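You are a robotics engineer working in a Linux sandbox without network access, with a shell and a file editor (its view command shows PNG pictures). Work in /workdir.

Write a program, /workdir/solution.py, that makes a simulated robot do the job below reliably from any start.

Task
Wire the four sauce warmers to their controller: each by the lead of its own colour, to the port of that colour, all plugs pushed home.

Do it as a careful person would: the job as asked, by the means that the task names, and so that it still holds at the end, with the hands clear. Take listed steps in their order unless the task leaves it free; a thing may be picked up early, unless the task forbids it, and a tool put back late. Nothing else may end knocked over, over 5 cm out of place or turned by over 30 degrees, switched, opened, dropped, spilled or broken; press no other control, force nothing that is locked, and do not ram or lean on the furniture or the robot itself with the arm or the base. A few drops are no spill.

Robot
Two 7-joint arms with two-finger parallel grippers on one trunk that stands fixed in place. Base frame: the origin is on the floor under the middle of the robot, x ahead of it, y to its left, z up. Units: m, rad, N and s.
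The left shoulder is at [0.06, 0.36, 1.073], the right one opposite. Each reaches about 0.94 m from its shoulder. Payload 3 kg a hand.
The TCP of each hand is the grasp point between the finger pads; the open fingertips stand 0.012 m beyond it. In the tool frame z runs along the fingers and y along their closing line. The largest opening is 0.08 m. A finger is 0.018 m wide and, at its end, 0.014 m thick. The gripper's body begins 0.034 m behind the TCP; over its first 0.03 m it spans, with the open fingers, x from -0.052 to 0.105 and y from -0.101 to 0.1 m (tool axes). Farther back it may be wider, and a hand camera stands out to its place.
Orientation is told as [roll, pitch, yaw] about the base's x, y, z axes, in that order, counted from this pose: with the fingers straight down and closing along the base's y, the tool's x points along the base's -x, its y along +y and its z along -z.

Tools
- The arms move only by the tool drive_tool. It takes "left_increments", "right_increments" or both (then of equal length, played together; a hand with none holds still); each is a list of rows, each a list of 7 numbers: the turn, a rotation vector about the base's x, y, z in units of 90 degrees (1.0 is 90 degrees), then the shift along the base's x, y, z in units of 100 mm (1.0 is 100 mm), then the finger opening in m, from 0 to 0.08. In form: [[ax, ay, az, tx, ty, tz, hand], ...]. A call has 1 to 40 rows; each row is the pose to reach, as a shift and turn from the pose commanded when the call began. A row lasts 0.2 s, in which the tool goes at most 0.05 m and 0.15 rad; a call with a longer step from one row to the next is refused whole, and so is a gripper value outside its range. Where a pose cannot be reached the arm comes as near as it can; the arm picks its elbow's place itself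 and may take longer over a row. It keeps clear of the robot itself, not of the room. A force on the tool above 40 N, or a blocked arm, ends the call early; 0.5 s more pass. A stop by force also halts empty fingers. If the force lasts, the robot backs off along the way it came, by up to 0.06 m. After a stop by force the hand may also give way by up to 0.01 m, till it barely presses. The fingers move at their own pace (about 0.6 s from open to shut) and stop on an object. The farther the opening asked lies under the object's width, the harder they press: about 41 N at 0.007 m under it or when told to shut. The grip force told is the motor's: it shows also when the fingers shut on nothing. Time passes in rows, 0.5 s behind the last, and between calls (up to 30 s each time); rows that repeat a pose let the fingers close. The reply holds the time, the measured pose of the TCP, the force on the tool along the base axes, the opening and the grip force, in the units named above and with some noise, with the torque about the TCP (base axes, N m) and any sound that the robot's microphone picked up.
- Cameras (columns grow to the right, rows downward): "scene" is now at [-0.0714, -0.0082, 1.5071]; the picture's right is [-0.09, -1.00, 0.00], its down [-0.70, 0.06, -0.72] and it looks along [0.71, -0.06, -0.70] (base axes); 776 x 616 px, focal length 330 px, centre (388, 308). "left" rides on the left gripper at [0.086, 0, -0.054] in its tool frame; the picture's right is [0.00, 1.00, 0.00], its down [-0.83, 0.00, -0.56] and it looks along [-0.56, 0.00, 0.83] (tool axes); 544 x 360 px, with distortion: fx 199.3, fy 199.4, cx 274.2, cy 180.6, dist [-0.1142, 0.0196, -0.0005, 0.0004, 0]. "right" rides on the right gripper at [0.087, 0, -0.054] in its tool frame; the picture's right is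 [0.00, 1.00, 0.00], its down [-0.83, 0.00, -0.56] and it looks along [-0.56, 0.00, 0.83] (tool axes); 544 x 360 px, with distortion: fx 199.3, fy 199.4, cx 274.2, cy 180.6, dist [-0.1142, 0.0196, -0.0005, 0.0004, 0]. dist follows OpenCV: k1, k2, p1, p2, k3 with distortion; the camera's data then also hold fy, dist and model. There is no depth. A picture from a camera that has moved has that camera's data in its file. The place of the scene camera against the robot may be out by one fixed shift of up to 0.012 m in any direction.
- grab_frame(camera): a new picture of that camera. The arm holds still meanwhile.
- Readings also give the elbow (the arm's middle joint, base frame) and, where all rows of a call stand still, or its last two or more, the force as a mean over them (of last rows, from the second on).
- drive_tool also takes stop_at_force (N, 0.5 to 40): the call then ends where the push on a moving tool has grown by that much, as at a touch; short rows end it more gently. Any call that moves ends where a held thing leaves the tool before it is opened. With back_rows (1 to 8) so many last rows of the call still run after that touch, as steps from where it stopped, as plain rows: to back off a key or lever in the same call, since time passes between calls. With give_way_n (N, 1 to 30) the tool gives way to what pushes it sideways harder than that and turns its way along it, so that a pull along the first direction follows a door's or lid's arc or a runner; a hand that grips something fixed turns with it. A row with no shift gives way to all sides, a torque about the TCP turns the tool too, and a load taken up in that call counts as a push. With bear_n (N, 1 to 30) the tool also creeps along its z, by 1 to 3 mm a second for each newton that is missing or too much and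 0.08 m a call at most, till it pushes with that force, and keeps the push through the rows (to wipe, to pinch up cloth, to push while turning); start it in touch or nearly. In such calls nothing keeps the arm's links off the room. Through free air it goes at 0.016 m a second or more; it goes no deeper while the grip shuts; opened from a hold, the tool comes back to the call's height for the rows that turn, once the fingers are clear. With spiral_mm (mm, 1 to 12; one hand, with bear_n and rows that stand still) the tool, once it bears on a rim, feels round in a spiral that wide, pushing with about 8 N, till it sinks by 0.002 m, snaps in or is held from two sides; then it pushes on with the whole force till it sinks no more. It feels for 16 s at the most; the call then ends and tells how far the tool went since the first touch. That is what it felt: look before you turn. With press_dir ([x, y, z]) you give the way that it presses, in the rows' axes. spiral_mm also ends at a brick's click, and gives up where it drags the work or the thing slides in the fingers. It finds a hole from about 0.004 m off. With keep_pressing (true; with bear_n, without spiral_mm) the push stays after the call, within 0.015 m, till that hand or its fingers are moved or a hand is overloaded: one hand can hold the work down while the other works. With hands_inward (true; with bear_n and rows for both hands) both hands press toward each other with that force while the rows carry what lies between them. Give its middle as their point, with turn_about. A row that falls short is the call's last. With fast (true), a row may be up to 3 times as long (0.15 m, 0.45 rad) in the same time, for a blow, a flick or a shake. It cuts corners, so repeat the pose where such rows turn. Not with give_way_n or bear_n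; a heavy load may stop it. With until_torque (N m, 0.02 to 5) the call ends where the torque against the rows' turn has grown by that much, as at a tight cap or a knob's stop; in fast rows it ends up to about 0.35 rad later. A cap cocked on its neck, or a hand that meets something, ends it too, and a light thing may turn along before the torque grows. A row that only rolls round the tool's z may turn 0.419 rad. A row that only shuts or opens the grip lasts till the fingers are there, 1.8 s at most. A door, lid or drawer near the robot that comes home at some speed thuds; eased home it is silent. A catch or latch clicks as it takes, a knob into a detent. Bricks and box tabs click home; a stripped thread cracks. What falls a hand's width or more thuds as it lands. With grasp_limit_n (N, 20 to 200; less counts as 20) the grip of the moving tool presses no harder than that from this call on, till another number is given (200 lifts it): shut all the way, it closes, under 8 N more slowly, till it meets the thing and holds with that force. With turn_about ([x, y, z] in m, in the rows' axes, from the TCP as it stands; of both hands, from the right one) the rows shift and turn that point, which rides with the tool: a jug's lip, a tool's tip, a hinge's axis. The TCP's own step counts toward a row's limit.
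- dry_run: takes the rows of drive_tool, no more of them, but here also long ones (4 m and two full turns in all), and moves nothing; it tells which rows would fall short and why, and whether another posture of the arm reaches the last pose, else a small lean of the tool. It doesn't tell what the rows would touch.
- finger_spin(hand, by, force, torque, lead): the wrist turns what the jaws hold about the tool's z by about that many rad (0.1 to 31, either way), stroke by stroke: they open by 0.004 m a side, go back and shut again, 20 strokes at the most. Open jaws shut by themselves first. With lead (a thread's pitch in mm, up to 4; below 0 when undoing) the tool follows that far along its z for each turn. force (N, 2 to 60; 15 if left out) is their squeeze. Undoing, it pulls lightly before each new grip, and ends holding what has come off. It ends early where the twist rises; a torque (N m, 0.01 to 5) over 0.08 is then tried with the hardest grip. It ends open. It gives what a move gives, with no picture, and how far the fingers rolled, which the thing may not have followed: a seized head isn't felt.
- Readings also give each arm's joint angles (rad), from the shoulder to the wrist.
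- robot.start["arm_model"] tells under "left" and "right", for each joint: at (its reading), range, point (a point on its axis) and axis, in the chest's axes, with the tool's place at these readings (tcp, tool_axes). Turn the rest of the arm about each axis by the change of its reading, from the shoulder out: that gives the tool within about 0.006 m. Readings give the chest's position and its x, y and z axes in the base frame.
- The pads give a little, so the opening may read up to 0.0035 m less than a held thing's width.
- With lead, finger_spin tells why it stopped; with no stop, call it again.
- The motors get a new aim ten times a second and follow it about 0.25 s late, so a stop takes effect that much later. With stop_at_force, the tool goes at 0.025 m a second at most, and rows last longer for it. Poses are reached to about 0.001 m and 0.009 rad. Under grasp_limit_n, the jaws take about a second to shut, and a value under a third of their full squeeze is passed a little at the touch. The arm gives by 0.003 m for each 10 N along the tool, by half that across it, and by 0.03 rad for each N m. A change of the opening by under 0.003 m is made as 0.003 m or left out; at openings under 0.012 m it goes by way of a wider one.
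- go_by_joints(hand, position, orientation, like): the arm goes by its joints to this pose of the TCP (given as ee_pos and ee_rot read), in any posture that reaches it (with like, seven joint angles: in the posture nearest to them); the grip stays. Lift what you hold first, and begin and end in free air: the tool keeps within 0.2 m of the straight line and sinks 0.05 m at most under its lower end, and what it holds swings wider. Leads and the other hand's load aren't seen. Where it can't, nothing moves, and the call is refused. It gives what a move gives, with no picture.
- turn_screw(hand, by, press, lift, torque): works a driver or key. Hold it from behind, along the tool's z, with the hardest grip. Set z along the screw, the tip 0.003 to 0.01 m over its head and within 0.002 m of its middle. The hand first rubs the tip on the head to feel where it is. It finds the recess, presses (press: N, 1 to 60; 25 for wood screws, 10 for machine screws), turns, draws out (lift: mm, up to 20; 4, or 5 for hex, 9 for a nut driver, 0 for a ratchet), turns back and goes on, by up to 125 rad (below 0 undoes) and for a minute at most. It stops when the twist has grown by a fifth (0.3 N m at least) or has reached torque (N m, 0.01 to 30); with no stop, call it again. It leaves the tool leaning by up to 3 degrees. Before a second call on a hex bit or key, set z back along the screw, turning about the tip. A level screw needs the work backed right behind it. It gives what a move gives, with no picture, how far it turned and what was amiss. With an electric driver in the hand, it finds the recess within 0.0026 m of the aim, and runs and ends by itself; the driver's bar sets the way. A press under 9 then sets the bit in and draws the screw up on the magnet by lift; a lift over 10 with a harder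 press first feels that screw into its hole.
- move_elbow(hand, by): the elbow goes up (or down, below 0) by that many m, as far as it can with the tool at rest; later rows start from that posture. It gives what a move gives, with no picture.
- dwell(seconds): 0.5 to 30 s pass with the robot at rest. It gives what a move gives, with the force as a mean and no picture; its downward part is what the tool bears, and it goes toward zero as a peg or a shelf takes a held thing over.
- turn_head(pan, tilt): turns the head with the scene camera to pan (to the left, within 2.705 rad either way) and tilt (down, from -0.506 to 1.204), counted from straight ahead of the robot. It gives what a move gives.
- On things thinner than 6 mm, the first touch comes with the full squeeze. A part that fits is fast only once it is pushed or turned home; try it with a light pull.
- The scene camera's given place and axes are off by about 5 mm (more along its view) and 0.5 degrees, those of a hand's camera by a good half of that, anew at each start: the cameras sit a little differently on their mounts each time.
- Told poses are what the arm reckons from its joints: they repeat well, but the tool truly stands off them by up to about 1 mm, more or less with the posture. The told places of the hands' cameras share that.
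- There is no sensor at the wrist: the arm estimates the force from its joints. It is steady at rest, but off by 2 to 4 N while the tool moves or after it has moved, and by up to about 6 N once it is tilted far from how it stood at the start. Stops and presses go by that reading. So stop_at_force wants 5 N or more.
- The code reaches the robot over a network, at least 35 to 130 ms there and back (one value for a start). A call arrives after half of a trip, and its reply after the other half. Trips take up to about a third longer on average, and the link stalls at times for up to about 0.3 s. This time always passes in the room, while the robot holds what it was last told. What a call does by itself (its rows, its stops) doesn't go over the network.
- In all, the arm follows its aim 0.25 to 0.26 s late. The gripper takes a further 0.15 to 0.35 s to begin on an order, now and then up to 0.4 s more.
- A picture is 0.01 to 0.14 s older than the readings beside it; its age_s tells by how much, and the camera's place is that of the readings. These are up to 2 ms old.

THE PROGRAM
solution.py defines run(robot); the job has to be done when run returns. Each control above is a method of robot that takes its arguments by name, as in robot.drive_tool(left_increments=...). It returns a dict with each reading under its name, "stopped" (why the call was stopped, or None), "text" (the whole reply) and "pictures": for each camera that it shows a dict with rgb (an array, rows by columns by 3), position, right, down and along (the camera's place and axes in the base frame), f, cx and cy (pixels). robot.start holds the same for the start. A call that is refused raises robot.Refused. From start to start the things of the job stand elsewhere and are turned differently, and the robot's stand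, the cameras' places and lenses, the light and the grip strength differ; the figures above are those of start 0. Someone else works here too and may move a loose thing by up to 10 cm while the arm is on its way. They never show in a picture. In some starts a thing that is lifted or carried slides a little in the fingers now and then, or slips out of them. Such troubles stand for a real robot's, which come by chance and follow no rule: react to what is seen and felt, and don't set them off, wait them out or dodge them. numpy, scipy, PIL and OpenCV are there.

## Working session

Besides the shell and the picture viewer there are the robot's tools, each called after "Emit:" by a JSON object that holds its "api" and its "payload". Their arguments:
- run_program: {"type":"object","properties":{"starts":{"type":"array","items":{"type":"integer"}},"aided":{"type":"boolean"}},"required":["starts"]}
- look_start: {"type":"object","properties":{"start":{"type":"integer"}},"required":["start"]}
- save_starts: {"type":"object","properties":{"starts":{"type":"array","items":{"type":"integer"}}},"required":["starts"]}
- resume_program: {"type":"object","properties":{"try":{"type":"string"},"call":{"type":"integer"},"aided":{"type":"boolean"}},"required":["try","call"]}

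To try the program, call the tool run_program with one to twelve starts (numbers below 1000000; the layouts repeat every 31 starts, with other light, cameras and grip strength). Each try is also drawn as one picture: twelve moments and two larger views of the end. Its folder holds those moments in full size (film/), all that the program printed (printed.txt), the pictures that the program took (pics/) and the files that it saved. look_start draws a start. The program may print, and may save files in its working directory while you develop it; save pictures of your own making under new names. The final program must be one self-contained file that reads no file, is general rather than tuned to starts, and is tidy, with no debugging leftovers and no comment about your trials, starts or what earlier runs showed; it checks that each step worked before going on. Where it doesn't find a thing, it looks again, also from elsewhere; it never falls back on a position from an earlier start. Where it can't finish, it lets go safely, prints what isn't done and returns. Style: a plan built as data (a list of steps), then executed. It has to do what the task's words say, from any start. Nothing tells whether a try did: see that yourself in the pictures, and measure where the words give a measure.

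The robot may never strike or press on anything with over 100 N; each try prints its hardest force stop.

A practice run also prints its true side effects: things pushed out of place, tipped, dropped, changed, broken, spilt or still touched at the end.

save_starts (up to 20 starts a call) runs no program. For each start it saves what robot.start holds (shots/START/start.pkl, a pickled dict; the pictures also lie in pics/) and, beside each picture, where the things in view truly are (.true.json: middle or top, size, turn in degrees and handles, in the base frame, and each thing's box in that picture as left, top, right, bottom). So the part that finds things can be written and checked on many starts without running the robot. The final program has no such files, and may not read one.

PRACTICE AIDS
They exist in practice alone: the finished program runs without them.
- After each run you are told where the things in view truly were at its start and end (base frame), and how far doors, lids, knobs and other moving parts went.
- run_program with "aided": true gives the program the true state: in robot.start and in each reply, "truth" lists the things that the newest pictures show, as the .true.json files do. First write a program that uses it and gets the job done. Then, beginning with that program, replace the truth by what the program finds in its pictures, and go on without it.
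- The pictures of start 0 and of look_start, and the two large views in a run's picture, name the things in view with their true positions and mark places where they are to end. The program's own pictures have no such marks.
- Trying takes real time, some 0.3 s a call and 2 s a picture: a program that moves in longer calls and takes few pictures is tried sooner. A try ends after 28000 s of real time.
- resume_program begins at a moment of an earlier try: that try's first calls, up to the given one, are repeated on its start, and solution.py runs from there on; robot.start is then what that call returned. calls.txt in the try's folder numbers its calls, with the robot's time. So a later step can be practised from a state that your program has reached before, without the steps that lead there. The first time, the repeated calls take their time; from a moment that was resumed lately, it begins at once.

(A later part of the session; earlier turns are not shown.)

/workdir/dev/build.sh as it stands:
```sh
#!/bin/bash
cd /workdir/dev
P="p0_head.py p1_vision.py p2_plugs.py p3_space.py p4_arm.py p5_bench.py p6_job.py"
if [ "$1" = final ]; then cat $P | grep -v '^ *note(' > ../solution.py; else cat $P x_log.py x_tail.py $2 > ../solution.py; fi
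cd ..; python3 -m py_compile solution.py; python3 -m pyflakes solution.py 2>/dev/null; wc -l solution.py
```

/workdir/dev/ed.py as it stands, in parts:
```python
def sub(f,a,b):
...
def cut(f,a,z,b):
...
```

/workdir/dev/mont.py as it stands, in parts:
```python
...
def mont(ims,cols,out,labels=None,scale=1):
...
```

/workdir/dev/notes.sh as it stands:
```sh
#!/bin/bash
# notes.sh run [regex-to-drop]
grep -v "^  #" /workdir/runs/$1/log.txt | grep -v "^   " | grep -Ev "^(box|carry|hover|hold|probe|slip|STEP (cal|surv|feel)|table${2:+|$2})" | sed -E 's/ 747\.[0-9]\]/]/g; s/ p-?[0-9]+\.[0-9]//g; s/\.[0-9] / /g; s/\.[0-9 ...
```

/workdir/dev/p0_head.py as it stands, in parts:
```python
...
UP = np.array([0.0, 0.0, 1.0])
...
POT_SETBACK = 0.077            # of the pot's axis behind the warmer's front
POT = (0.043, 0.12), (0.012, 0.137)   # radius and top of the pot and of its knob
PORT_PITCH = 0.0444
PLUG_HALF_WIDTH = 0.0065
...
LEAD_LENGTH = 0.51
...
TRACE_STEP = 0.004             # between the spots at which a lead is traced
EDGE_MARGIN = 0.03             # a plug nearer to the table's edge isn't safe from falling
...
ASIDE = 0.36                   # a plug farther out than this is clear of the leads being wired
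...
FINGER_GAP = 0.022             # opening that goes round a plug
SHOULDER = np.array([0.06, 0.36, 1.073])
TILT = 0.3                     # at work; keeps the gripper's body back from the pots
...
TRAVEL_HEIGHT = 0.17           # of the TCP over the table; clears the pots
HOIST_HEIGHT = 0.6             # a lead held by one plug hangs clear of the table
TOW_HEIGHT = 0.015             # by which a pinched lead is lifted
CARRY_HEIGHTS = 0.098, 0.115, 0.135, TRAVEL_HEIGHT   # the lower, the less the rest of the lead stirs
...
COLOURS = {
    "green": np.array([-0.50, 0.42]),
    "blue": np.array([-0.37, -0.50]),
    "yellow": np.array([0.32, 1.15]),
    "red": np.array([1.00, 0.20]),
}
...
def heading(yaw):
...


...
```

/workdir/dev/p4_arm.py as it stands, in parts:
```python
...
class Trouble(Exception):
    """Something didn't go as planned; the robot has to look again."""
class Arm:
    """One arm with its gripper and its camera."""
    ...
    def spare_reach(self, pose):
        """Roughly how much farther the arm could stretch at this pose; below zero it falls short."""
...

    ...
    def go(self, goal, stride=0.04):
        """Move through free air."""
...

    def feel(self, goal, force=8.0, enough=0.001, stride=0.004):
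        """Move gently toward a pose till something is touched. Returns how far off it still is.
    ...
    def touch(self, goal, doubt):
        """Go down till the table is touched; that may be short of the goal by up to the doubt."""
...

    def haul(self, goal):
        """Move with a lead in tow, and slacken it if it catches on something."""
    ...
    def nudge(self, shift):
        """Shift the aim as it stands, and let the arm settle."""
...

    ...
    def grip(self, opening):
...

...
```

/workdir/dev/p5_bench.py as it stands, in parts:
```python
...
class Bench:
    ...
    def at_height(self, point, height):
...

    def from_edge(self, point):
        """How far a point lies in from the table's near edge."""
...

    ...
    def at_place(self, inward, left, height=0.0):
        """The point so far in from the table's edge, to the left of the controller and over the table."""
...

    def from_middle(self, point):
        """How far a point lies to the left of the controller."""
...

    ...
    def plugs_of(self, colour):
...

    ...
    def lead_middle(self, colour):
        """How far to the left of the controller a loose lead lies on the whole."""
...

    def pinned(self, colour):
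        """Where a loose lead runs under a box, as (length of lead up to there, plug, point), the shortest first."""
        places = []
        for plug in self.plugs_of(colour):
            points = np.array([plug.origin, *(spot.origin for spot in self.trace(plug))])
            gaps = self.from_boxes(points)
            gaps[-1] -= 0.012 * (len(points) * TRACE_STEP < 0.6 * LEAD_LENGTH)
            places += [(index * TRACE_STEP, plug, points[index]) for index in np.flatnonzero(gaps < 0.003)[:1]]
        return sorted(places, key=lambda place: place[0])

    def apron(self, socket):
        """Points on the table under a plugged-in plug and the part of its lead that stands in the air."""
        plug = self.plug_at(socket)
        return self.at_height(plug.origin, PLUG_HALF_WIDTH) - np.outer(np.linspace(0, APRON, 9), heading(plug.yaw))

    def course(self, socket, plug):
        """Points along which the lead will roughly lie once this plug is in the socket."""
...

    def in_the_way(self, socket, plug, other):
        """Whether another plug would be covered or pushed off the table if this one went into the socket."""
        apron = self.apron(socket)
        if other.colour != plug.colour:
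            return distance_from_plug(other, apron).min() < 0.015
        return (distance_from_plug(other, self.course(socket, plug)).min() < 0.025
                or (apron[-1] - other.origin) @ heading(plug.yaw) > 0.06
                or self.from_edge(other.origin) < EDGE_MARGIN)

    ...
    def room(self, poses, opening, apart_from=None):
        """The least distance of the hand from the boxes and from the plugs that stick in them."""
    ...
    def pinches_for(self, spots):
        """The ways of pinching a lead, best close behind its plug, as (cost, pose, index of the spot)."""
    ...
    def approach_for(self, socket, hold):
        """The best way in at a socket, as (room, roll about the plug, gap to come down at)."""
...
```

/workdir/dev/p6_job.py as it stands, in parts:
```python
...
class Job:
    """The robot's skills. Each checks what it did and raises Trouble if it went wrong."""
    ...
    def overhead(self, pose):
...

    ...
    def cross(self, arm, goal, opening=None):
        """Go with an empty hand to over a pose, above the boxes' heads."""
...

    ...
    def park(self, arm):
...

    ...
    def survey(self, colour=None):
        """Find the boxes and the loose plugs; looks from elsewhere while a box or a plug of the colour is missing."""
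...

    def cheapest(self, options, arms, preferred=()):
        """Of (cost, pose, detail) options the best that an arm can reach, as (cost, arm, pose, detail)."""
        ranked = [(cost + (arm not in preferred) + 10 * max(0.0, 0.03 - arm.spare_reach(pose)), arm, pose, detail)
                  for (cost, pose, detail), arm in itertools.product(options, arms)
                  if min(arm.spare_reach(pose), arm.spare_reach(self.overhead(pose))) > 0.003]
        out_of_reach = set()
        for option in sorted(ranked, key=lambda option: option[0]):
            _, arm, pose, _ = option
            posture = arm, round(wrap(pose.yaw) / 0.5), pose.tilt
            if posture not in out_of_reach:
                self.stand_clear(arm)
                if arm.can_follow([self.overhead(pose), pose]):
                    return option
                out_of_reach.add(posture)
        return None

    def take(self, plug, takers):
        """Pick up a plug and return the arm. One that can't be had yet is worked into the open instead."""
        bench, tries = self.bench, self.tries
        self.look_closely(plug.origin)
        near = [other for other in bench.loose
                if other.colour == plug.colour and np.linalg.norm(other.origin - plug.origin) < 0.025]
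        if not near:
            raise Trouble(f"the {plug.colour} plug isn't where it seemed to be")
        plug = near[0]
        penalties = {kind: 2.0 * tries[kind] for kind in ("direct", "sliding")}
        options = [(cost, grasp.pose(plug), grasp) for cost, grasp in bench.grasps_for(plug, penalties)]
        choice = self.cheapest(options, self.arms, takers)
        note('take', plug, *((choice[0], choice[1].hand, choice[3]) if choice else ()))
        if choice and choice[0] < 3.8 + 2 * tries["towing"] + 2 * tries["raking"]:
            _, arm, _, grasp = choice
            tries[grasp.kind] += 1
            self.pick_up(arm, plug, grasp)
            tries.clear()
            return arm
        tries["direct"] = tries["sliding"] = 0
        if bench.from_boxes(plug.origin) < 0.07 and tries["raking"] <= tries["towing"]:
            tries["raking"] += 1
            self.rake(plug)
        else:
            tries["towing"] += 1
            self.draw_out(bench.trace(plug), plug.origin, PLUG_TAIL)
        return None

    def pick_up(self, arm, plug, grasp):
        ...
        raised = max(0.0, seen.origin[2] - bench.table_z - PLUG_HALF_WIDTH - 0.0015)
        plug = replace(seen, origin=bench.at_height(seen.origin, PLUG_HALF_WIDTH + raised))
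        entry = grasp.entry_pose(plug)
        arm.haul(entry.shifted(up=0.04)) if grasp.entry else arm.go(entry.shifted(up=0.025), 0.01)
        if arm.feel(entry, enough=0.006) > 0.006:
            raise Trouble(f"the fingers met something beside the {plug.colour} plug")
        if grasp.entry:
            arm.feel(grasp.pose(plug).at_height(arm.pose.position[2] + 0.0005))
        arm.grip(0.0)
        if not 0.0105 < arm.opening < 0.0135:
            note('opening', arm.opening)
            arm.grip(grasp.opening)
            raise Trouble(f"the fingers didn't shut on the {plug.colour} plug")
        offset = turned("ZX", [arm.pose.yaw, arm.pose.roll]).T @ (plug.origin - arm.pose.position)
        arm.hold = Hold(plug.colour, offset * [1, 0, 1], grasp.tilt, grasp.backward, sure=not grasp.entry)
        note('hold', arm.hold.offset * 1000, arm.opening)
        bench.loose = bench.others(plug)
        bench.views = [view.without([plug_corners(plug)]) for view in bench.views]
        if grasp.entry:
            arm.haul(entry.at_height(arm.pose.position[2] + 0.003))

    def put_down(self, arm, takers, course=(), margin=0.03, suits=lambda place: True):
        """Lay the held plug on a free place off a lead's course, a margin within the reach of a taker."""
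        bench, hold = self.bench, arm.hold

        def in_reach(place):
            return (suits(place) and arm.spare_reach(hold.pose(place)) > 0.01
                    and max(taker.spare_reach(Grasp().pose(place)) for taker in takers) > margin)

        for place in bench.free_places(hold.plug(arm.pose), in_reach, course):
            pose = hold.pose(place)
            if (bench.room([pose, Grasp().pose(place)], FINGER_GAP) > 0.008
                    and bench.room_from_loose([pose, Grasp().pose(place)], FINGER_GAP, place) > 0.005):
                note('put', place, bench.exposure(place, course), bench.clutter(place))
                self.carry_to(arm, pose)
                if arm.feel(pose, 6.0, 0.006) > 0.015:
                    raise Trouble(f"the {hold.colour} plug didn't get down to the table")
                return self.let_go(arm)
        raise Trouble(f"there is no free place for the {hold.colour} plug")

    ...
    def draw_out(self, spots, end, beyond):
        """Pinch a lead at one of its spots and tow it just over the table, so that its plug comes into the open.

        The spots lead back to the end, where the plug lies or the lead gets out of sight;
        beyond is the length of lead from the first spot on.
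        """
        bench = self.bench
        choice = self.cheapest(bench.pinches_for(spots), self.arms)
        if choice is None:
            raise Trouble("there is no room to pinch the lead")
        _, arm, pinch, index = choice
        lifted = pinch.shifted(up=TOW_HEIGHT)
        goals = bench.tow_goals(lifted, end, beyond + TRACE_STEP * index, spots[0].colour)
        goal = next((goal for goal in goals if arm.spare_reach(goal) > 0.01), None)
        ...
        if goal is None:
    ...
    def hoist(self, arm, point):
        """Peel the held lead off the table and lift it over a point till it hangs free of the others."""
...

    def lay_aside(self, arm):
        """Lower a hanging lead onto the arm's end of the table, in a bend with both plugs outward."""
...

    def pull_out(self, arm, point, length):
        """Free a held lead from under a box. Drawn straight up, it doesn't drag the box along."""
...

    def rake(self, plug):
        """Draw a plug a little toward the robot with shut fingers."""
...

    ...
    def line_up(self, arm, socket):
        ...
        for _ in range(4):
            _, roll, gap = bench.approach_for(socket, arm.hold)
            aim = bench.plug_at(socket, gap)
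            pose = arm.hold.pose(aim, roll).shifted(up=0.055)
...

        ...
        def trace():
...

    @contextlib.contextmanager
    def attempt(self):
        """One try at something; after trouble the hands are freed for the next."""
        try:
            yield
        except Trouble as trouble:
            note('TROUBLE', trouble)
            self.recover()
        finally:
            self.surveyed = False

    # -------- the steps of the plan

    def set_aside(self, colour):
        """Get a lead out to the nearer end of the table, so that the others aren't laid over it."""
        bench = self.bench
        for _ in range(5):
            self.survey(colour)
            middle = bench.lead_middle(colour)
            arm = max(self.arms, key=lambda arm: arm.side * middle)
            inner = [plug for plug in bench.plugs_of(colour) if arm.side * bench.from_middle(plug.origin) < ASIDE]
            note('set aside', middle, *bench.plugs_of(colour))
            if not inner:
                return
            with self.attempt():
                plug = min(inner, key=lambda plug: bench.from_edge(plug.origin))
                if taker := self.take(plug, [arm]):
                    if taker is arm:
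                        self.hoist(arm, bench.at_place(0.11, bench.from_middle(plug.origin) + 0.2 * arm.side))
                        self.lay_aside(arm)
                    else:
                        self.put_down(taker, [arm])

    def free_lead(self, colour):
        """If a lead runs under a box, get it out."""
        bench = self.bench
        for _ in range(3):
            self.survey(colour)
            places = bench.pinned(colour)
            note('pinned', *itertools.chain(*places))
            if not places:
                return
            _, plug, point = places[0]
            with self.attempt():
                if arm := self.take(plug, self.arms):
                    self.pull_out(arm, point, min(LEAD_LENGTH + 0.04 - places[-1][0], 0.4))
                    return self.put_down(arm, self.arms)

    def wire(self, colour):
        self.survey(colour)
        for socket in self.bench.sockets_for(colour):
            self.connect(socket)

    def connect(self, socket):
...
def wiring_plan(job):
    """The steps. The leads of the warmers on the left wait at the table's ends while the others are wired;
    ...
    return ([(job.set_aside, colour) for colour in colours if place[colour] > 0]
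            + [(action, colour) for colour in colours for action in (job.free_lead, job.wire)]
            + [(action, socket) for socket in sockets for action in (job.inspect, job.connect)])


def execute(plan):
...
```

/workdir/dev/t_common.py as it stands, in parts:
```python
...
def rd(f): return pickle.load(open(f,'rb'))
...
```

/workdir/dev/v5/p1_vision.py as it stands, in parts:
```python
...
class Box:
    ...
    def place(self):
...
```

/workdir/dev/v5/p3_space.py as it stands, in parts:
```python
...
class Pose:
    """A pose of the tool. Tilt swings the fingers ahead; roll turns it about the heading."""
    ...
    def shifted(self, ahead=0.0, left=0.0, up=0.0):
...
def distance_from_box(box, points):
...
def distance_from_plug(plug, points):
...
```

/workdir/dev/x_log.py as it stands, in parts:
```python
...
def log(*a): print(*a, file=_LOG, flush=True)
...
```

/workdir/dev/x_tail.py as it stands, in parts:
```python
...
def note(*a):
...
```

```bash
cd /workdir/dev; python3 - <<'E'
from ed import *
f='p6_job.py'
sub(f,'''    def cheapest(self, options, arms, preferred=()):
        """Of (cost, pose, detail) options the best that an arm can reach, as (cost, arm, pose, detail)."""
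        ranked = [(cost + (arm not in preferred) + 10 * max(0.0, 0.03 - arm.spare_reach(pose)), arm, pose, detail)
                  for (cost, pose, detail), arm in itertools.product(options, arms)
''','''    def cheapest(self, options, preferred=(), bias=1.0):
        """Of (cost, pose, detail) options the best that an arm can reach, as (cost, arm, pose, detail)."""
        ranked = [(cost + bias * (arm not in preferred) + 10 * max(0.0, 0.03 - arm.spare_reach(pose)), arm, pose, detail)
                  for (cost, pose, detail), arm in itertools.product(options, self.arms)
''')
sub(f,'def take(self, plug, takers):','def take(self, plug, takers, bias=1.0):')
sub(f,'self.cheapest(options, self.arms, takers)','self.cheapest(options, takers, bias)')
sub(f,'self.cheapest(bench.pinches_for(spots), self.arms)','self.cheapest(bench.pinches_for(spots))')
sub(f,'''        arm.grip(0.0)
        if not 0.0105 < arm.opening < 0.0135:
            note('opening', arm.opening)
            arm.grip(grasp.opening)
            raise Trouble(f"the fingers didn't shut on the {plug.colour} plug")
        offset''','''        self.shut_on(arm, plug, grasp)
        offset''')
sub(f,'''    def put_down(self, arm, takers''','''    def shut_on(self, arm, plug, grasp):
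        """Shut the fingers on a plug. If it stands on an edge, they lean over to get at its sides."""
        arm.grip(0.0)
        for roll in (0.35, -0.35):
            leaning = replace(grasp, roll=roll).pose(plug)
            if (0.0135 < arm.opening < 0.018 and abs(roll - grasp.roll) > 0.2
                    and self.bench.room([leaning], grasp.opening) > 0.001):
                note('on edge', arm.opening, roll)
                arm.grip(grasp.opening)
                arm.feel(leaning)
                arm.grip(0.0)
        if not 0.0105 < arm.opening < 0.0135:
            note('opening', arm.opening)
            arm.grip(grasp.opening)
            raise Trouble(f"the fingers didn't shut on the {plug.colour} plug")

    def put_down(self, arm, takers''')
cut(f,'    def pull_out(self','    def rake(self','''    @contextlib.contextmanager
    def lifting(self, arm, warmer):
        """Hold a warmer by its knob, just clear of the table; then set it down where it was."""
        knob = self.bench.at_height(warmer.origin + POT_SETBACK * heading(warmer.yaw), KNOB_HEIGHT)
        poses = [Pose(knob, warmer.yaw, tilt).shifted(-0.006 * tilt) for tilt in (0.2, 0.4, 0.6)]
        pose = next((pose for pose in poses if arm.spare_reach(self.overhead(pose)) > 0.02), poses[-1])
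        self.cross(arm, pose, KNOB_GAP)
        if not arm.touch(pose, 0.004):
            raise Trouble("the fingers didn't get round the warmer's knob")
        arm.nudge(0.0015 * UP)
        standing = arm.pose
        try:
            arm.grip(0.0)
            note('knob', arm.pose, arm.opening)
            if not 0.016 < arm.opening < 0.025:
                raise Trouble("the fingers didn't shut on the warmer's knob")
            arm.go(standing.shifted(up=WARMER_LIFT), 0.005)
            note('lifted', arm.pose, arm.force)
            yield
        finally:
            with contextlib.suppress(Trouble):
                arm.go(standing.shifted(up=0.005), 0.005)
                arm.go(standing, 0.002)
            note('set down', arm.pose, arm.force, arm.opening)
            arm.grip(KNOB_GAP)
            self.park(arm)

''')
sub(f,'''            _, roll, gap = bench.approach_for(socket, arm.hold)
''','''            room, roll, gap = bench.approach_for(socket, arm.hold)
            if room < -0.004:
                raise Trouble(f"there is no room for the hand at {socket}")
''')
cut(f,'    def set_aside(self','    def wire(self','''    def set_aside(self, colour):
        """Get a lead out to the nearer end of the table, so that the others aren't laid over it."""
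        bench = self.bench
        self.survey(colour)
        arm = max(self.arms, key=lambda arm: arm.side * bench.lead_middle(colour))
        for _ in range(5):
            self.survey(colour)
            inner = [plug for plug in bench.plugs_of(colour) if arm.side * bench.from_middle(plug.origin) < ASIDE]
            note('set aside', arm.hand, *bench.plugs_of(colour))
            if not inner:
                return
            with self.attempt():
                plug = min(inner, key=lambda plug: bench.from_edge(plug.origin))
                taker = self.take(plug, [arm])
                if taker is arm:
                    self.hoist(arm, bench.at_place(0.11, bench.from_middle(plug.origin) + 0.2 * arm.side))
                    self.lay_aside(arm)
                elif taker:
                    self.put_down(taker, [arm])

    def free_lead(self, colour):
        """If a lead runs under a warmer, draw it out with one hand while the other lifts the warmer."""
        bench = self.bench
        for _ in range(4):
            self.survey(colour)
            warmer, hidden = bench.standing_on(colour)
            note('pinned', warmer, hidden)
            if warmer is None:
                return
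            lifter, puller = sorted(self.arms, key=lambda arm: -arm.side * bench.from_middle(warmer.origin))
            with self.attempt():
                plug = min(bench.plugs_of(colour), key=lambda plug: bench.from_edge(plug.origin))
                taker = self.take(plug, [puller], 2.5)
                if taker is puller:
                    way = puller.side * np.clip(hidden + 0.06, 0.12, 0.36)
                    goal = bench.at_place(0.12, bench.from_middle(plug.origin) + way, TRAVEL_HEIGHT)
                    puller.haul(puller.pose.shifted(up=0.04))
                    with self.lifting(lifter, bench.boxes[warmer.colours[0]]):
                        puller.haul(replace(puller.pose, position=goal))
                    self.put_down(puller, self.arms, suits=lambda place: lifter.side * bench.from_middle(place.origin) > 0.03)
                elif taker:
                    self.put_down(taker, [puller])

''')
sub(f,'''            + [(action, colour) for colour in colours for action in (job.free_lead, job.wire)]
''','''            + [(job.free_lead, colour) for colour in colours if place[colour] <= 0]
            + [(job.wire, colour) for colour in colours]
''')
f='p5_bench.py'
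cut(f,'    def pinned(self','    def apron(self','''    def standing_on(self, colour):
        """The warmer that a loose lead runs under, if any, and the most of the lead's length that may lie there."""
        places = [(LEAD_LENGTH, None)]
        for plug, name in itertools.product(self.plugs_of(colour), COLOURS):
            points = np.array([plug.origin, *(spot.origin for spot in self.trace(plug))])
            gaps = distance_from_box(self.boxes[name], points)
            gaps[-1] -= 0.012 * (len(points) * TRACE_STEP < 0.6 * LEAD_LENGTH)
            places += [(index * TRACE_STEP, name) for index in np.flatnonzero(gaps < 0.001)[:1]]
        length, name = min(places, key=lambda place: place[0])
        return name, LEAD_LENGTH - 2 * length

''')
sub('p6_job.py',"-arm.side * bench.from_middle(warmer.origin))","-arm.side * bench.from_middle(bench.boxes[warmer].origin))")
sub('p6_job.py',"bench.boxes[warmer.colours[0]]","bench.boxes[warmer]")
sub(f,'''        return (distance_from_plug(other, self.course(socket, plug)).min() < 0.025
''','''        if self.from_edge(plug.origin) < min(EDGE_MARGIN, self.from_edge(other.origin)):
            return False
        return (distance_from_plug(other, self.course(socket, plug)).min() < 0.025
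''')
f='p0_head.py'
sub(f,'''POT = (0.043, 0.12), (0.012, 0.137)   # radius and top of the pot and of its knob
''','''KNOB_HEIGHT = 0.136            # of its top over the table
POT = (0.043, 0.12), (0.012, KNOB_HEIGHT)   # radius and top of the pot and of its knob
''')
sub(f,'''SHOULDER =''','''KNOB_GAP = 0.035               # and one that goes round a knob
SHOULDER =''')
sub(f,'''TOW_HEIGHT =''','''WARMER_LIFT = 0.035            # lets a lead out from under the warmer's feet
TOW_HEIGHT =''')
E
cat > e_free.py <<'E'

def _run(spy):
    job = Job(spy)
    execute([(job.calibrate,), (job.survey,), (job.feel_table,)])
    _haul = Arm.haul
    execute(wiring_plan(job)[:4]); job.surveyed = False; job.survey()
E
./build.sh dev e_free.py
```

```text
2197 solution.py
```

Emit:
{"api": "run_program", "payload": {"starts": [7,17,28,9,1,4], "aided": true}}

```text
start 7: the program ran to its end; ended at 477 s after 219 calls; force stops 0; side effects: none; picture: runs/039_start7/film.png
truly, at the start (base frame, m): red lead middle [0.617, -0.242, 0.743]; red plug middle [0.558, -0.101, 0.746], turned 27.0 degrees; red plug middle [0.595, -0.096, 0.746], turned 54.0 degrees; yellow lead middle [0.504, 0.264, 0.739]; yellow plug middle [0.547, 0.119, 0.746], turned -134.0 degrees; yellow plug middle [0.587, 0.138, 0.746], turned -155.0 degrees; green lead middle [0.65, -0.158, 0.743]; green plug middle [0.624, -0.012, 0.746], turned 175.0 degrees; green plug middle [0.667, -0.006, 0.746], turned 88.0 degrees; blue lead middle [0.688, 0.35, 0.742]; blue plug middle [0.678, 0.2, 0.746], turned 113.0 degrees; blue plug middle [0.722, 0.203, 0.746], turned 78.0 degrees; pesto warmer middle [0.791, -0.138, 0.808], turned -91.0 degrees; gravy warmer middle [0.773, 0.39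, 0.808], turned -85.0 degrees; curry warmer middle [0.827, 0.232, 0.808], turned -89.0 degrees; cream warmer middle [0.816, -0.275, 0.808], turned -96.0 degrees
truly, at the end (base frame, m): red lead middle [0.668, -0.413, 0.743]; red plug middle [0.675, -0.573, 0.749], turned 83.0 degrees; red plug middle [0.589, -0.538, 0.746], turned 12.0 degrees; yellow lead middle [0.648, 0.525, 0.744]; yellow plug middle [0.677, 0.685, 0.748], turned 92.0 degrees; yellow plug middle [0.583, 0.66, 0.746], turned 40.0 degrees; green lead middle [0.642, -0.16, 0.742]; green plug middle [0.621, -0.016, 0.746], turned -58.0 degrees; green plug middle [0.667, -0.006, 0.746], turned 72.0 degrees; blue lead middle [0.629, 0.329, 0.742]; blue plug middle [0.598, 0.167, 0.746], turned -119.0 degrees; blue plug middle [0.723, 0.202, 0.746], turned -72.0 degrees; pesto warmer middle [0.791, -0.138, 0.808], turned -91.0 degrees; cream warmer middle [0.816, -0.275, 0.808], turned -96.0 degrees; curry warmer middle [0.827, 0.232, 0.808], turned -89.0 degrees; warmer controller middle [0.77, 0.048, 0.771], turned -94.0 degrees

start 17: the program ran to its end; ended at 331 s after 134 calls; force stops 0; side effects: none; picture: runs/039_start17/film.png
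truly, at the start (base frame, m): red lead middle [0.571, -0.223, 0.743]; red plug middle [0.537, -0.076, 0.746], turned 141.0 degrees; red plug middle [0.581, -0.073, 0.746], turned -178.0 degrees; yellow lead middle [0.673, 0.256, 0.742]; yellow plug middle [0.655, 0.106, 0.746], turned -177.0 degrees; yellow plug middle [0.699, 0.107, 0.746], turned -33.0 degrees; green lead middle [0.638, -0.28, 0.743]; green plug middle [0.667, -0.133, 0.746], turned -122.0 degrees; green plug middle [0.71, -0.145, 0.746], turned -36.0 degrees; blue lead middle [0.758, 0.083, 0.742]; blue plug middle [0.667, -0.037, 0.746], turned -64.0 degrees; blue plug middle [0.706, -0.058, 0.746], turned -87.0 degrees; curry warmer middle [0.792, 0.133, 0.809], turned -84.0 degrees; pesto warmer middle [0.822, -0.244, 0.808], turned -94.0 degrees; gravy warmer middle [0.812, 0.284, 0.808], turned -80.0 degrees; cream warmer middle [0.851, -0.409, 0.808], turned -111.0 degrees
truly, at the end (base frame, m): red lead middle [0.658, -0.525, 0.743]; red plug middle [0.676, -0.682, 0.749], turned 85.0 degrees; red plug middle [0.579, -0.656, 0.746], turned -155.0 degrees; yellow lead middle [0.652, 0.428, 0.743]; yellow plug middle [0.677, 0.58, 0.749], turned 95.0 degrees; yellow plug middle [0.586, 0.57, 0.746], turned -130.0 degrees; green lead middle [0.62, -0.275, 0.742]; green plug middle [0.658, -0.136, 0.746], turned -67.0 degrees; green plug middle [0.71, -0.145, 0.746], turned 33.0 degrees; blue lead middle [0.581, -0.204, 0.743]; blue plug middle [0.609, -0.406, 0.747], turned -84.0 degrees; blue plug middle [0.742, -0.082, 0.746], turned -49.0 degrees; curry warmer middle [0.805, 0.134, 0.808], turned -84.0 degrees; pesto warmer middle [0.822, -0.244, 0.808], turned -94.0 degrees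; gravy warmer middle [0.812, 0.284, 0.808], turned -80.0 degrees; warmer controller middle [0.827, -0.057, 0.771], turned -97.0 degrees

start 28: the program ran to its end; ended at 340 s after 137 calls; force stops 0; side effects: none; picture: runs/039_start28/film.png
truly, at the start (base frame, m): red lead middle [0.738, -0.188, 0.773]; red plug middle [0.67, -0.068, 0.746], turned -44.0 degrees; red plug middle [0.711, -0.051, 0.746], turned 123.0 degrees; yellow lead middle [0.562, 0.254, 0.74]; yellow plug middle [0.605, 0.109, 0.746], turned -69.0 degrees; yellow plug middle [0.644, 0.127, 0.746], turned -153.0 degrees; green lead middle [0.652, -0.324, 0.742]; green plug middle [0.668, -0.174, 0.746], turned 134.0 degrees; green plug middle [0.711, -0.185, 0.746], turned 79.0 degrees; blue lead middle [0.764, 0.248, 0.742]; blue plug middle [0.699, 0.112, 0.746], turned 36.0 degrees; blue plug middle [0.741, 0.099, 0.746], turned 80.0 degrees; pesto warmer middle [0.825, -0.241, 0.808], turned -97.0 degrees
truly, at the end (base frame, m): red lead middle [0.686, -0.533, 0.743]; red plug middle [0.72, -0.679, 0.75], turned 7.0 degrees; red plug middle [0.61, -0.672, 0.749], turned -24.0 degrees; yellow lead middle [0.709, 0.419, 0.743]; yellow plug middle [0.728, 0.58, 0.749], turned 90.0 degrees; yellow plug middle [0.64, 0.548, 0.746], turned 138.0 degrees; green lead middle [0.652, -0.324, 0.742]; green plug middle [0.668, -0.174, 0.746], turned 112.0 degrees; green plug middle [0.711, -0.185, 0.746], turned 32.0 degrees; blue lead middle [0.626, 0.136, 0.742]; blue plug middle [0.651, -0.021, 0.746], turned -45.0 degrees; blue plug middle [0.783, 0.083, 0.746], turned -170.0 degrees; pesto warmer middle [0.825, -0.241, 0.808], turned -97.0 degrees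; gravy warmer middle [0.858, 0.306, 0.808], turned -78.0 degrees; warmer controller middle [0.838, -0.045, 0.771], turned -85.0 degrees; curry warmer middle [0.899, 0.144, 0.808], turned -79.0 degrees

start 9: the program ran to its end; ended at 260 s after 106 calls; force stops 0; side effects: none; picture: runs/039_start9/film.png
truly, at the start (base frame, m): red lead middle [0.575, -0.273, 0.742]; red plug middle [0.617, -0.128, 0.746], turned -14.0 degrees; red plug middle [0.657, -0.146, 0.746], turned -17.0 degrees; yellow lead middle [0.7, 0.199, 0.743]; yellow plug middle [0.627, 0.068, 0.746], turned -136.0 degrees; yellow plug middle [0.668, 0.051, 0.746], turned 167.0 degrees; green lead middle [0.699, -0.206, 0.742]; green plug middle [0.671, -0.055, 0.746], turned 103.0 degrees; green plug middle [0.714, -0.061, 0.746], turned 64.0 degrees; blue lead middle [0.746, 0.3, 0.744]; blue plug middle [0.692, 0.157, 0.746], turned -90.0 degrees; blue plug middle [0.739, 0.151, 0.746], turned 148.0 degrees; pesto warmer middle [0.807, -0.142, 0.808], turned -91.0 degrees; curry warmer middle [0.839, 0.241, 0.808], turned -87.0 degrees; gravy warmer middle [0.828, 0.401, 0.808], turned -73.0 degrees; cream warmer middle [0.873, -0.308, 0.808], turned -103.0 degrees
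truly, at the end (base frame, m): red lead middle [0.721, -0.424, 0.743]; red plug middle [0.729, -0.583, 0.749], turned 86.0 degrees; red plug middle [0.629, -0.547, 0.746], turned -128.0 degrees; yellow lead middle [0.696, 0.528, 0.744]; yellow plug middle [0.729, 0.677, 0.75], turned 97.0 degrees; yellow plug middle [0.629, 0.672, 0.746], turned 52.0 degrees; green lead middle [0.699, -0.206, 0.742]; green plug middle [0.671, -0.055, 0.746], turned 104.0 degrees; green plug middle [0.714, -0.061, 0.746], turned 64.0 degrees; blue lead middle [0.731, 0.306, 0.743]; blue plug middle [0.646, 0.174, 0.746], turned -46.0 degrees; blue plug middle [0.67, 0.181, 0.746], turned -130.0 degrees; pesto warmer middle [0.807, -0.142, 0.808], turned -91.0 degrees; curry warmer middle [0.839, 0.241, 0.808], turned -87.0 degrees; warmer controller middle [0.833, 0.045, 0.771], turned -93.0 degrees; cream warmer middle [0.873, -0.308, 0.808], turned -103.0 degrees

start 1: the program ran to its end; ended at 343 s after 145 calls; force stops 0; side effects: none; picture: runs/039_start1/film.png
truly, at the start (base frame, m): red lead middle [0.583, -0.134, 0.742]; red plug middle [0.557, 0.015, 0.746], turned -73.0 degrees; red plug middle [0.601, 0.016, 0.746], turned 6.0 degrees; yellow lead middle [0.555, 0.298, 0.743]; yellow plug middle [0.541, 0.145, 0.746], turned 118.0 degrees; yellow plug middle [0.584, 0.152, 0.746], turned -115.0 degrees; green lead middle [0.786, -0.21, 0.742]; green plug middle [0.679, -0.104, 0.746], turned -42.0 degrees; green plug middle [0.714, -0.078, 0.746], turned -141.0 degrees; blue lead middle [0.62, 0.242, 0.743]; blue plug middle [0.634, 0.095, 0.746], turned -3.0 degrees; blue plug middle [0.677, 0.1, 0.746], turned 25.0 degrees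; gravy warmer middle [0.782, 0.329, 0.808], turned -85.0 degrees; curry warmer middle [0.81, 0.19, 0.808], turned -90.0 degrees; warmer controller middle [0.827, 0.004, 0.771], turned -85.0 degrees; pesto warmer middle [0.899, -0.186, 0.808], turned -101.0 degrees
truly, at the end (base frame, m): red lead middle [0.664, -0.472, 0.743]; red plug middle [0.676, -0.632, 0.748], turned 89.0 degrees; red plug middle [0.581, -0.597, 0.746], turned 0.0 degrees; yellow lead middle [0.663, 0.473, 0.744]; yellow plug middle [0.674, 0.638, 0.75], turned 102.0 degrees; yellow plug middle [0.596, 0.595, 0.747], turned 99.0 degrees; green lead middle [0.682, -0.02, 0.745]; green plug middle [0.623, 0.164, 0.746], turned -19.0 degrees; green plug middle [0.622, 0.03, 0.746], turned 151.0 degrees; blue lead middle [0.609, 0.477, 0.755]; blue plug middle [0.603, 0.332, 0.746], turned -177.0 degrees; blue plug middle [0.625, 0.327, 0.746], turned -169.0 degrees; curry warmer middle [0.81, 0.19, 0.808], turned -90.0 degrees; gravy warmer middle [0.782, 0.329, 0.808], turned -85.0 degrees; pesto warmer middle [0.898, -0.19, 0.808], turned -106.0 degrees; warmer controller middle [0.827, 0.004, 0.771], turned -85.0 degrees

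start 4: the program ran to its end; ended at 248 s after 98 calls; force stops 0; side effects: none; picture: runs/039_start4/film.png
truly, at the start (base frame, m): red lead middle [0.574, -0.278, 0.742]; red plug middle [0.542, -0.131, 0.746], turned 75.0 degrees; red plug middle [0.584, -0.129, 0.746], turned 2.0 degrees; yellow lead middle [0.605, 0.265, 0.742]; yellow plug middle [0.538, 0.13, 0.746], turned 163.0 degrees; yellow plug middle [0.58, 0.116, 0.746], turned -53.0 degrees; green lead middle [0.615, -0.265, 0.744]; green plug middle [0.646, -0.117, 0.746], turned 60.0 degrees; green plug middle [0.682, -0.132, 0.746], turned -27.0 degrees; blue lead middle [0.707, 0.114, 0.742]; blue plug middle [0.634, -0.013, 0.746], turned -117.0 degrees; blue plug middle [0.673, -0.033, 0.746], turned -117.0 degrees; curry warmer middle [0.833, 0.199, 0.808], turned -88.0 degrees; gravy warmer middle [0.853, 0.347, 0.808], turned -77.0 degrees; pesto warmer middle [0.843, -0.186, 0.808], turned -90.0 degrees
truly, at the end (base frame, m): red lead middle [0.665, -0.475, 0.743]; red plug middle [0.677, -0.63, 0.749], turned 87.0 degrees; red plug middle [0.591, -0.609, 0.746], turned -143.0 degrees; yellow lead middle [0.65, 0.486, 0.743]; yellow plug middle [0.676, 0.632, 0.748], turned 94.0 degrees; yellow plug middle [0.585, 0.635, 0.746], turned -57.0 degrees; green lead middle [0.628, -0.269, 0.742]; green plug middle [0.645, -0.118, 0.746], turned 137.0 degrees; green plug middle [0.682, -0.131, 0.746], turned -54.0 degrees; blue lead middle [0.707, 0.114, 0.742]; blue plug middle [0.634, -0.013, 0.746], turned -117.0 degrees; blue plug middle [0.673, -0.033, 0.746], turned -117.0 degrees; curry warmer middle [0.833, 0.199, 0.808], turned -88.0 degrees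; pesto warmer middle [0.843, -0.186, 0.808], turned -90.0 degrees; gravy warmer middle [0.853, 0.347, 0.808], turned -77.0 degrees; warmer controller middle [0.82, 0.006, 0.771], turned -86.0 degrees
```

```bash
cd /workdir/dev; for s in 7 17 28 9 1 4; do echo "== $s"; ./notes.sh 039_start$s 'set aside|hoisted|STEP set|straighten|put (red|yellow)|take (red|yellow)' ; done; python3 t_end.py 039
```

```text
== 7
STEP free_lead green @103 p22
pinned None -0.5100 @103 p22
STEP free_lead blue @103 p22
pinned red 0.3100 @103 p22
take blue[677 200 746] y275 1.0366 right G(a0 u0.00 t0.00 r0.33 c1 e0) @109 p23
knob P[782. 390. 877.] y4 t0.20 r0.00 0.0194 @122 p24
set down P[783. 391. 888.] y4 t0.21 r0.01 [-8 1 27] 0.0000 @125 p24
TROUBLE the left arm fell short @127 p24
put blue[610. 188. 746] y-86 0.0000 0.0000 @127 p24
pinned red 0.1420 @138 p26
take blue[611 190 746] y260 0.7019 right G(a0 u0.22 t0.00 r0.00 c1 e0) @146 p27
knob P[791. 401. 878.] y10 t0.20 r-0.00 0.0194 @159 p28
set down P[791. 401. 888.] y10 t0.21 r0.00 [-9 -2 30] 0.0000 @162 p28
TROUBLE the left arm fell short @164 p28
put blue[610. 188. 746] y-86 0.0000 0.0007 @164 p28
pinned red 0.1180 @176 p30
take blue[610 188 746] y262 0.8812 right G(a0 u0.45 t0.30 r0.12 c1 e0) @185 p31
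knob P[794. 410. 877.] y17 t0.19 r0.00 0.0194 @198 p32
set down P[794. 411. 887.] y17 t0.21 r0.00 [-10 0 21] 0.0000 @201 p32
TROUBLE the left arm fell short @203 p32
put blue[597. 173. 746] y-57 0.0000 0.0000 @203 p32
pinned None -0.5100 @215 p34
== 17
STEP free_lead green @97 p20
pinned None -0.5100 @97 p20
STEP free_lead blue @97 p20
pinned yellow 0.2940 @97 p20
take blue[666 -37 746] y242 0.6150 right G(a0 u0.45 t0.30 r0.12 c1 e0) @101 p21
knob P[802. 134. 878.] y7 t0.20 r0.00 0.0195 @114 p22
lifted P[802. 134. 912.] y7 t0.20 r0.00 [-0 0. -21] @115 p22
set down P[803. 134. 884.] y6 t0.22 r0.00 [5 -2 -6] 0.0194 @118 p22
TROUBLE the left arm fell short @120 p22
put blue[610. -410 746] y-86 0.0000 0.0000 @120 p22
pinned None -0.5100 @130 p24
== 28
STEP free_lead green @94 p18
pinned None -0.5100 @94 p18
STEP free_lead blue @94 p18
pinned red 0.2460 @94 p18
take blue[699 109 746] y254 0.8393 right G(a0 u0.22 t0.00 r0.12 c1 e0) @102 p19
knob P[853. 305. 878.] y13 t0.21 r0.00 0.0194 @115 p20
lifted P[854. 303. 913.] y13 t0.20 r0.00 [0 -1. -22] @116 p20
set down P[855. 305. 884.] y12 t0.21 r0.00 [5 3 -9] 0.0194 @119 p20
put blue[649. -20 746] y-86 0.0000 0.0000 @122 p20
pinned None -0.5100 @133 p22
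== 9
STEP free_lead green @94 p18
pinned None -0.5100 @94 p18
STEP free_lead blue @94 p18
pinned None -0.5100 @102 p22
== 1
STEP free_lead green @101 p20
pinned green 0.1980 @101 p20
take green[680 -104. 746] y127 1.7103 left G(a0 u3.14 t0.30 r0.00 c1 e0) @109 p21
knob P[906. -188. 878.] y-13 t0.61 r0.00 0.0194 @122 p22
lifted P[906. -193. 914.] y-13 t0.60 r-0.00 [-2 2 -22] @123 p22
haul stop [-0 -0 0] 0.0122 @124 p22
set down P[907. -190. 891.] y-13 t0.61 r0.00 [-4 0 20] 0.0000 @127 p22
TROUBLE the right arm fell short @129 p22
put green[623. 162 746] y86 0.0000 0.0000 @129 p22
pinned None -0.5100 @141 p24
STEP free_lead blue @141 p24
pinned None -0.5100 @141 p24
== 4
STEP free_lead green @94 p18
pinned None -0.5100 @94 p18
STEP free_lead blue @94 p18
pinned None -0.5100 @94 p18
```

View /workdir/dev/a.png

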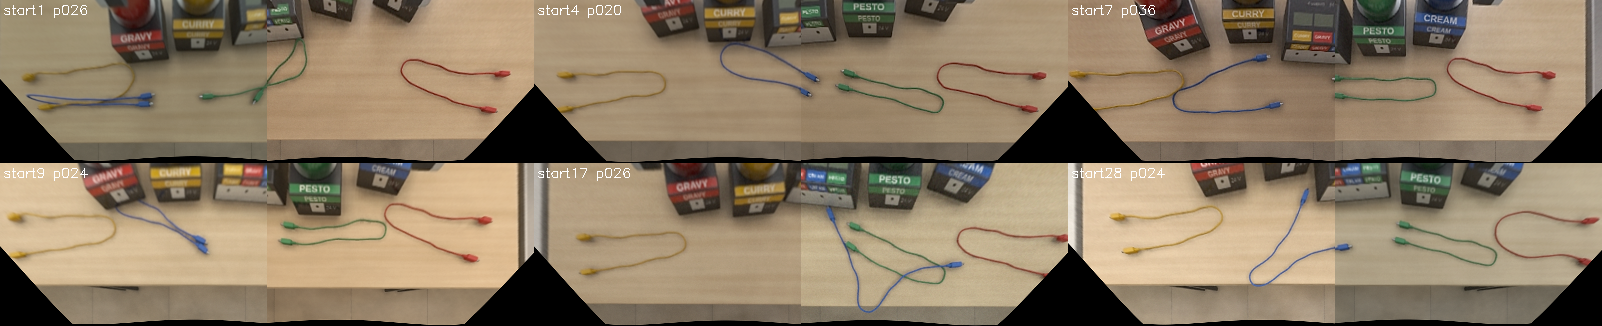

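```bash
cd /workdir/runs; grep -E "^  #(11[89]|12[0-7]) " 039_start7/log.txt | cut -c1-330; echo; grep -E "^  #(12[0-9]) " 039_start1/log.txt | cut -c1-300; echo;  grep -E "^  #(11[5-9]|120) " 039_start17/log.txt | cut -c1-300; cd ../dev; python3 - <<'E'
from t_common import *
for s in (7,1,17,28):
    fs=sorted(glob.glob(f'/workdir/runs/039_start{s}/p*.pkl')); d=[rd(f) for f in fs]
    print(s, max(x.get('left_grip_force',0) for x in d), max(x.get('right_grip_force',0) for x in d), [[(t['centre'],t['yaw']) for x in dd for t in x['truth'] if 'gravy' in t['name']][-1] for dd in (d[:8],d)])
E
```

```text
  #118 [290.7 5s] l9 [0.7829, 0.3912, 0.9095] [-0.002, -0.203, 0.072] F [-2.1, -0.9, 0.6] op 0.0351   
  #119 [292.9 2s] l8 [0.7822, 0.3902, 0.8803] [-0.002, -0.204, 0.072] F [-0.1, -0.4, 2.7] op 0.0351 {'stop_at_force': 6.0}  
  #120 [294.6 1s] l5 [0.7823, 0.3912, 0.8763] [0.005, -0.199, 0.066] F [-0.2, -0.5, 2.0] op 0.0351 {'stop_at_force': 6.0}  
  #121 [295.6 1s] l2 [0.7824, 0.3913, 0.8774] [0.005, -0.199, 0.066] F [-0.2, -0.1, 1.1] op 0.0351   
  #122 [297.0 2s] l2 [0.7821, 0.3902, 0.8774] [0.003, -0.199, 0.065] F [-0.3, -1.5, 0.6] op 0.0194   
  #123 [298.8 5s] l8 [0.7827, 0.3925, 0.9072] [0.005, -0.201, 0.065] F [1.2, -0.8, -0.1] op 0.0  stopped in row 7 (left hand): the held thing left the tool; the commanded pose is now the measured one ['stopped in row 7 (left hand): the held thing left the tool; the commanded pose is now the measured one']
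  #124 [300.4 3s] l5 [0.7831, 0.3913, 0.8877] [0.007, -0.204, 0.067] F [-0.9, 1.2, 8.8] op 0.0   
  #125 [302.2 2s] l6 [0.783, 0.3912, 0.8876] [0.014, -0.213, 0.066] F [-8.5, 1.3, 27.1] op 0.0   
  #126 [304.5 3s] l2 [0.7837, 0.3908, 0.8878] [0.016, -0.213, 0.066] F [-1.0, -0.6, 2.1] op 0.0351   
  #127 [305.5 1s] l1 [0.7813, 0.3913, 0.8945] [0.007, -0.196, 0.066] F [-0.5, -0.9, -0.2] op 0.0351   

  #120 [291.0 1s] r5 [0.9062, -0.1906, 0.8764] [0.0, -0.604, -0.222] F [-2.3, 0.0, 0.4] op 0.0354 {'stop_at_force': 6.0}  
  #121 [291.9 1s] r2 [0.9061, -0.1906, 0.8787] [0.0, -0.604, -0.222] F [-1.8, 0.2, -1.3] op 0.0354   
  #122 [293.5 2s] r2 [0.9065, -0.1883, 0.8783] [0.002, -0.606, -0.22] F [3.8, 5.3, -0.2] op 0.0194   
  #123 [296.4 4s] r8 [0.9059, -0.193, 0.9137] [-0.002, -0.597, -0.22] F [-2.2, 2.3, -22.3] op 0.0194   
  #124 [297.9 3s] l15 [0.6756, -0.0866, 0.8019] [0.007, -0.304, -0.918] F [-0.7, -0.8, 0.9] op 0.0122 {'stop_at_force': 10.0} stopped in row 1 (right hand): the held thing left the tool; the commanded pose is now the measured one ['stopped in row 1 (right hand): the held thing left the tool; the com
  #125 [309.2 24s] l14 [0.6199, 0.154, 0.9105] [0.007, -0.304, -0.918] F [0.8, -1.7, 1.8] op 0.0122 {'stop_at_force': 10.0}  
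  #126 [311.1 2s] r7 [0.9066, -0.1898, 0.8914] [0.004, -0.611, -0.223] F [-2.0, 0.3, 4.4] op 0.0   
  #127 [313.1 2s] r7 [0.9066, -0.1898, 0.8913] [0.003, -0.613, -0.223] F [-4.9, 0.1, 20.8] op 0.0   
  #128 [315.7 3s] r2 [0.9066, -0.1904, 0.8859] [-0.004, -0.599, -0.219] F [-0.4, 2.5, 1.2] op 0.035   
  #129 [316.5 1s] r1 [0.9046, -0.1908, 0.8955] [-0.003, -0.6, -0.218] F [-1.3, 2.4, -1.2] op 0.035   

  #115 [282.6 5s] l8 [0.8015, 0.1343, 0.9122] [0.0, -0.199, 0.114] F [-0.3, 0.0, -21.5] op 0.0194   
  #116 [298.3 34s] r19 [0.6203, -0.391, 0.9105] [0.128, -0.297, -1.625] F [0.1, 2.7, -0.7] op 0.012 {'stop_at_force': 10.0}  
  #117 [300.1 2s] l6 [0.8031, 0.1345, 0.8849] [0.0, -0.201, 0.114] F [1.8, -0.5, -17.6] op 0.0194   
  #118 [301.4 1s] l4 [0.8032, 0.1336, 0.8843] [0.005, -0.215, 0.112] F [5.8, -2.1, -6.5] op 0.0194   
  #119 [304.4 3s] l2 [0.8027, 0.1336, 0.8839] [0.005, -0.211, 0.112] F [0.7, 0.2, 1.3] op 0.0354   
  #120 [305.4 1s] l2 [0.8013, 0.1347, 0.9015] [0.005, -0.211, 0.112] F [1.5, 0.5, -0.1] op 0.0354   
7 0.3 0.2 [([0.773, 0.39, 0.808], -85.0), ([0.796, 0.413, 0.808], -71.0)]
1 0.1 0.2 [([0.782, 0.329, 0.808], -85.0), ([0.782, 0.329, 0.808], -85.0)]
17 0.2 0.2 [([0.812, 0.284, 0.808], -80.0), ([0.812, 0.284, 0.808], -80.0)]
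28 0.2 0.2 [([0.844, 0.303, 0.808], -77.0), ([0.858, 0.306, 0.808], -78.0)]
```

```bash
cd /workdir/dev; ls ../runs/034_start28/*.pkl | tail -22 | xargs -n1 basename | tr '\n' ' '; python3 - <<'E'
from t_common import *
fs=sorted(glob.glob('/workdir/runs/034_start28/p*.pkl'))
O=[]
for f in fs:
    d=rd(f)
    if d['cam']=='left' and d['left_ee_pos'][0]>.8: O.append(cv2.resize(d['pictures']['left']['rgb'][60:260,170:380],None,fx=3,fy=3,interpolation=cv2.INTER_CUBIC))
    if d['cam']=='right' and d['right_ee_pos'][2]<.85 and len(O)<3: O.append(cv2.resize(d['pictures']['right']['rgb'][0:200,170:380],None,fx=3,fy=3,interpolation=cv2.INTER_CUBIC))
mont(O[:3],3,'/workdir/dev/a.png',['']*3)
E
```

```text
p003__left.pkl p004__right.pkl p005__right.pkl p006__right.pkl p007__left.pkl p008__right.pkl p009__left.pkl p010__left.pkl p011__right.pkl p012__scene.pkl p013__right.pkl p014__scene.pkl p015__right.pkl p016__scene.pkl p017__right.pkl p018__scene.pkl p019__right.pkl p020__scene.pkl p021__right.pkl p022__scene.pkl p023__right.pkl p024__scene.pkl 
```

View /workdir/dev/a.png

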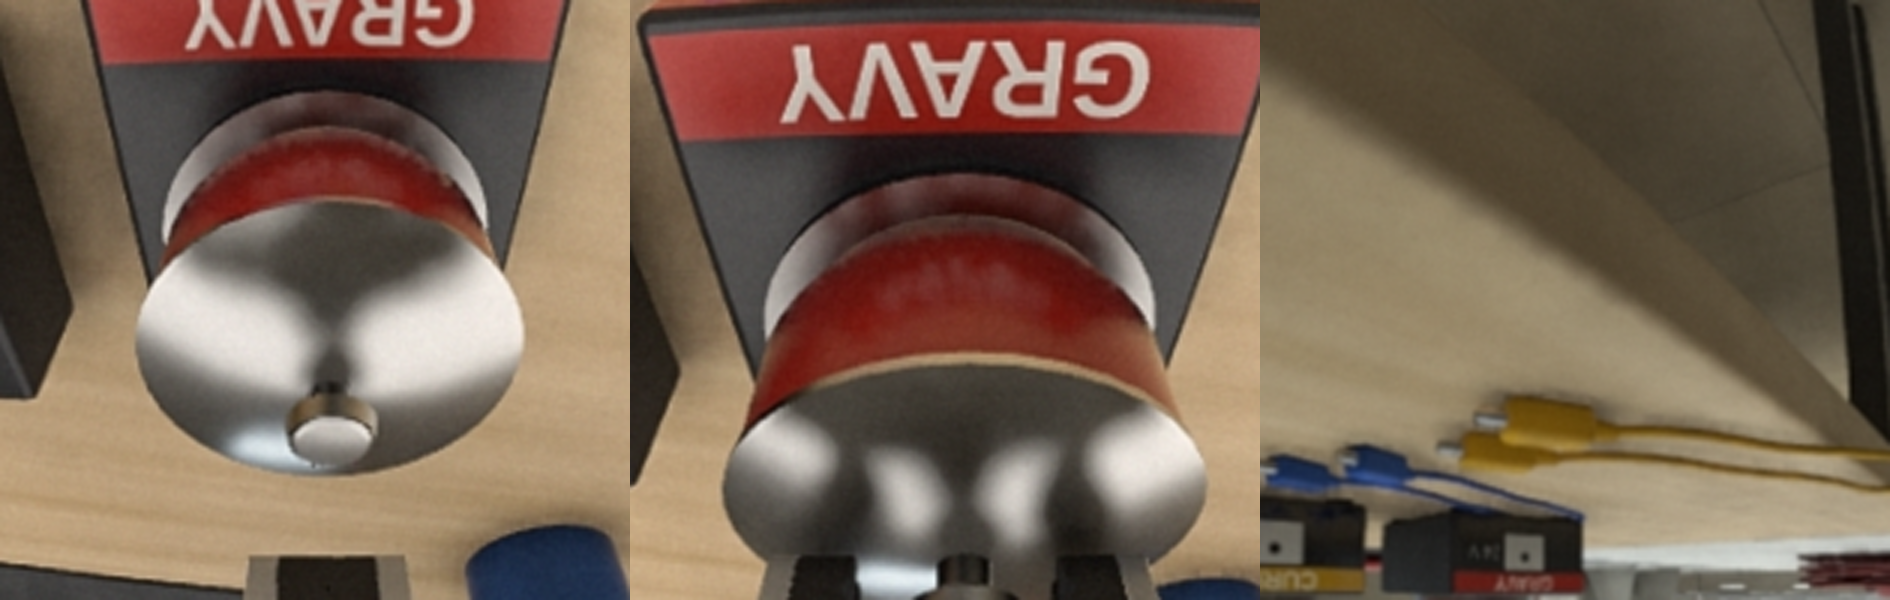

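```bash
cd /workdir/dev; python3 - <<'E'
from t_common import *
for r in sorted(glob.glob('/workdir/runs/033_start*'))+['/workdir/runs/034_start28']:
    d=[rd(f) for f in sorted(glob.glob(r+'/p*.pkl'))[:60]]
    print(r[-8:], max(x.get('left_grip_force',0) for x in d), max(x.get('right_grip_force',0) for x in d), end=' | ')
E
cat > e_tmp.py <<'E'

def _run(spy):
    def mv(rows, op=0.0, **k): return spy.drive_tool(left_increments=[[*r, op] for r in rows], **k)
    def tr(tag, rep):
        T = spy.grab_frame(camera='scene')['truth']
        log('T', tag, [(t['centre'], t['yaw']) for t in T if 'gravy' in t['name']], rep['left_ee_pos'], rep['left_wrist_force'], rep['left_wrist_torque'], rep['left_opening'], rep['left_grip_force'], rep['stopped'])
    tr('0', mv([[0]*6]*3))
    for k in range(7):
        rep = mv([[0,0,0,0,0,0.035]]*4); tr(k, rep)
        if rep['stopped']: break
E
./build.sh dev e_tmp.py
```

```text
3_start1 0.2 0.2 | _start16 42.3 42.4 | _start17 0.2 39.2 | _start22 31.4 31.0 | _start24 25.3 25.4 | 3_start3 0.2 30.4 | _start30 33.5 33.3 | 3_start4 41.8 42.4 | 3_start7 0.2 30.4 | 3_start9 43.9 44.1 | _start28 42.4 0.1 | 2201 solution.py
```

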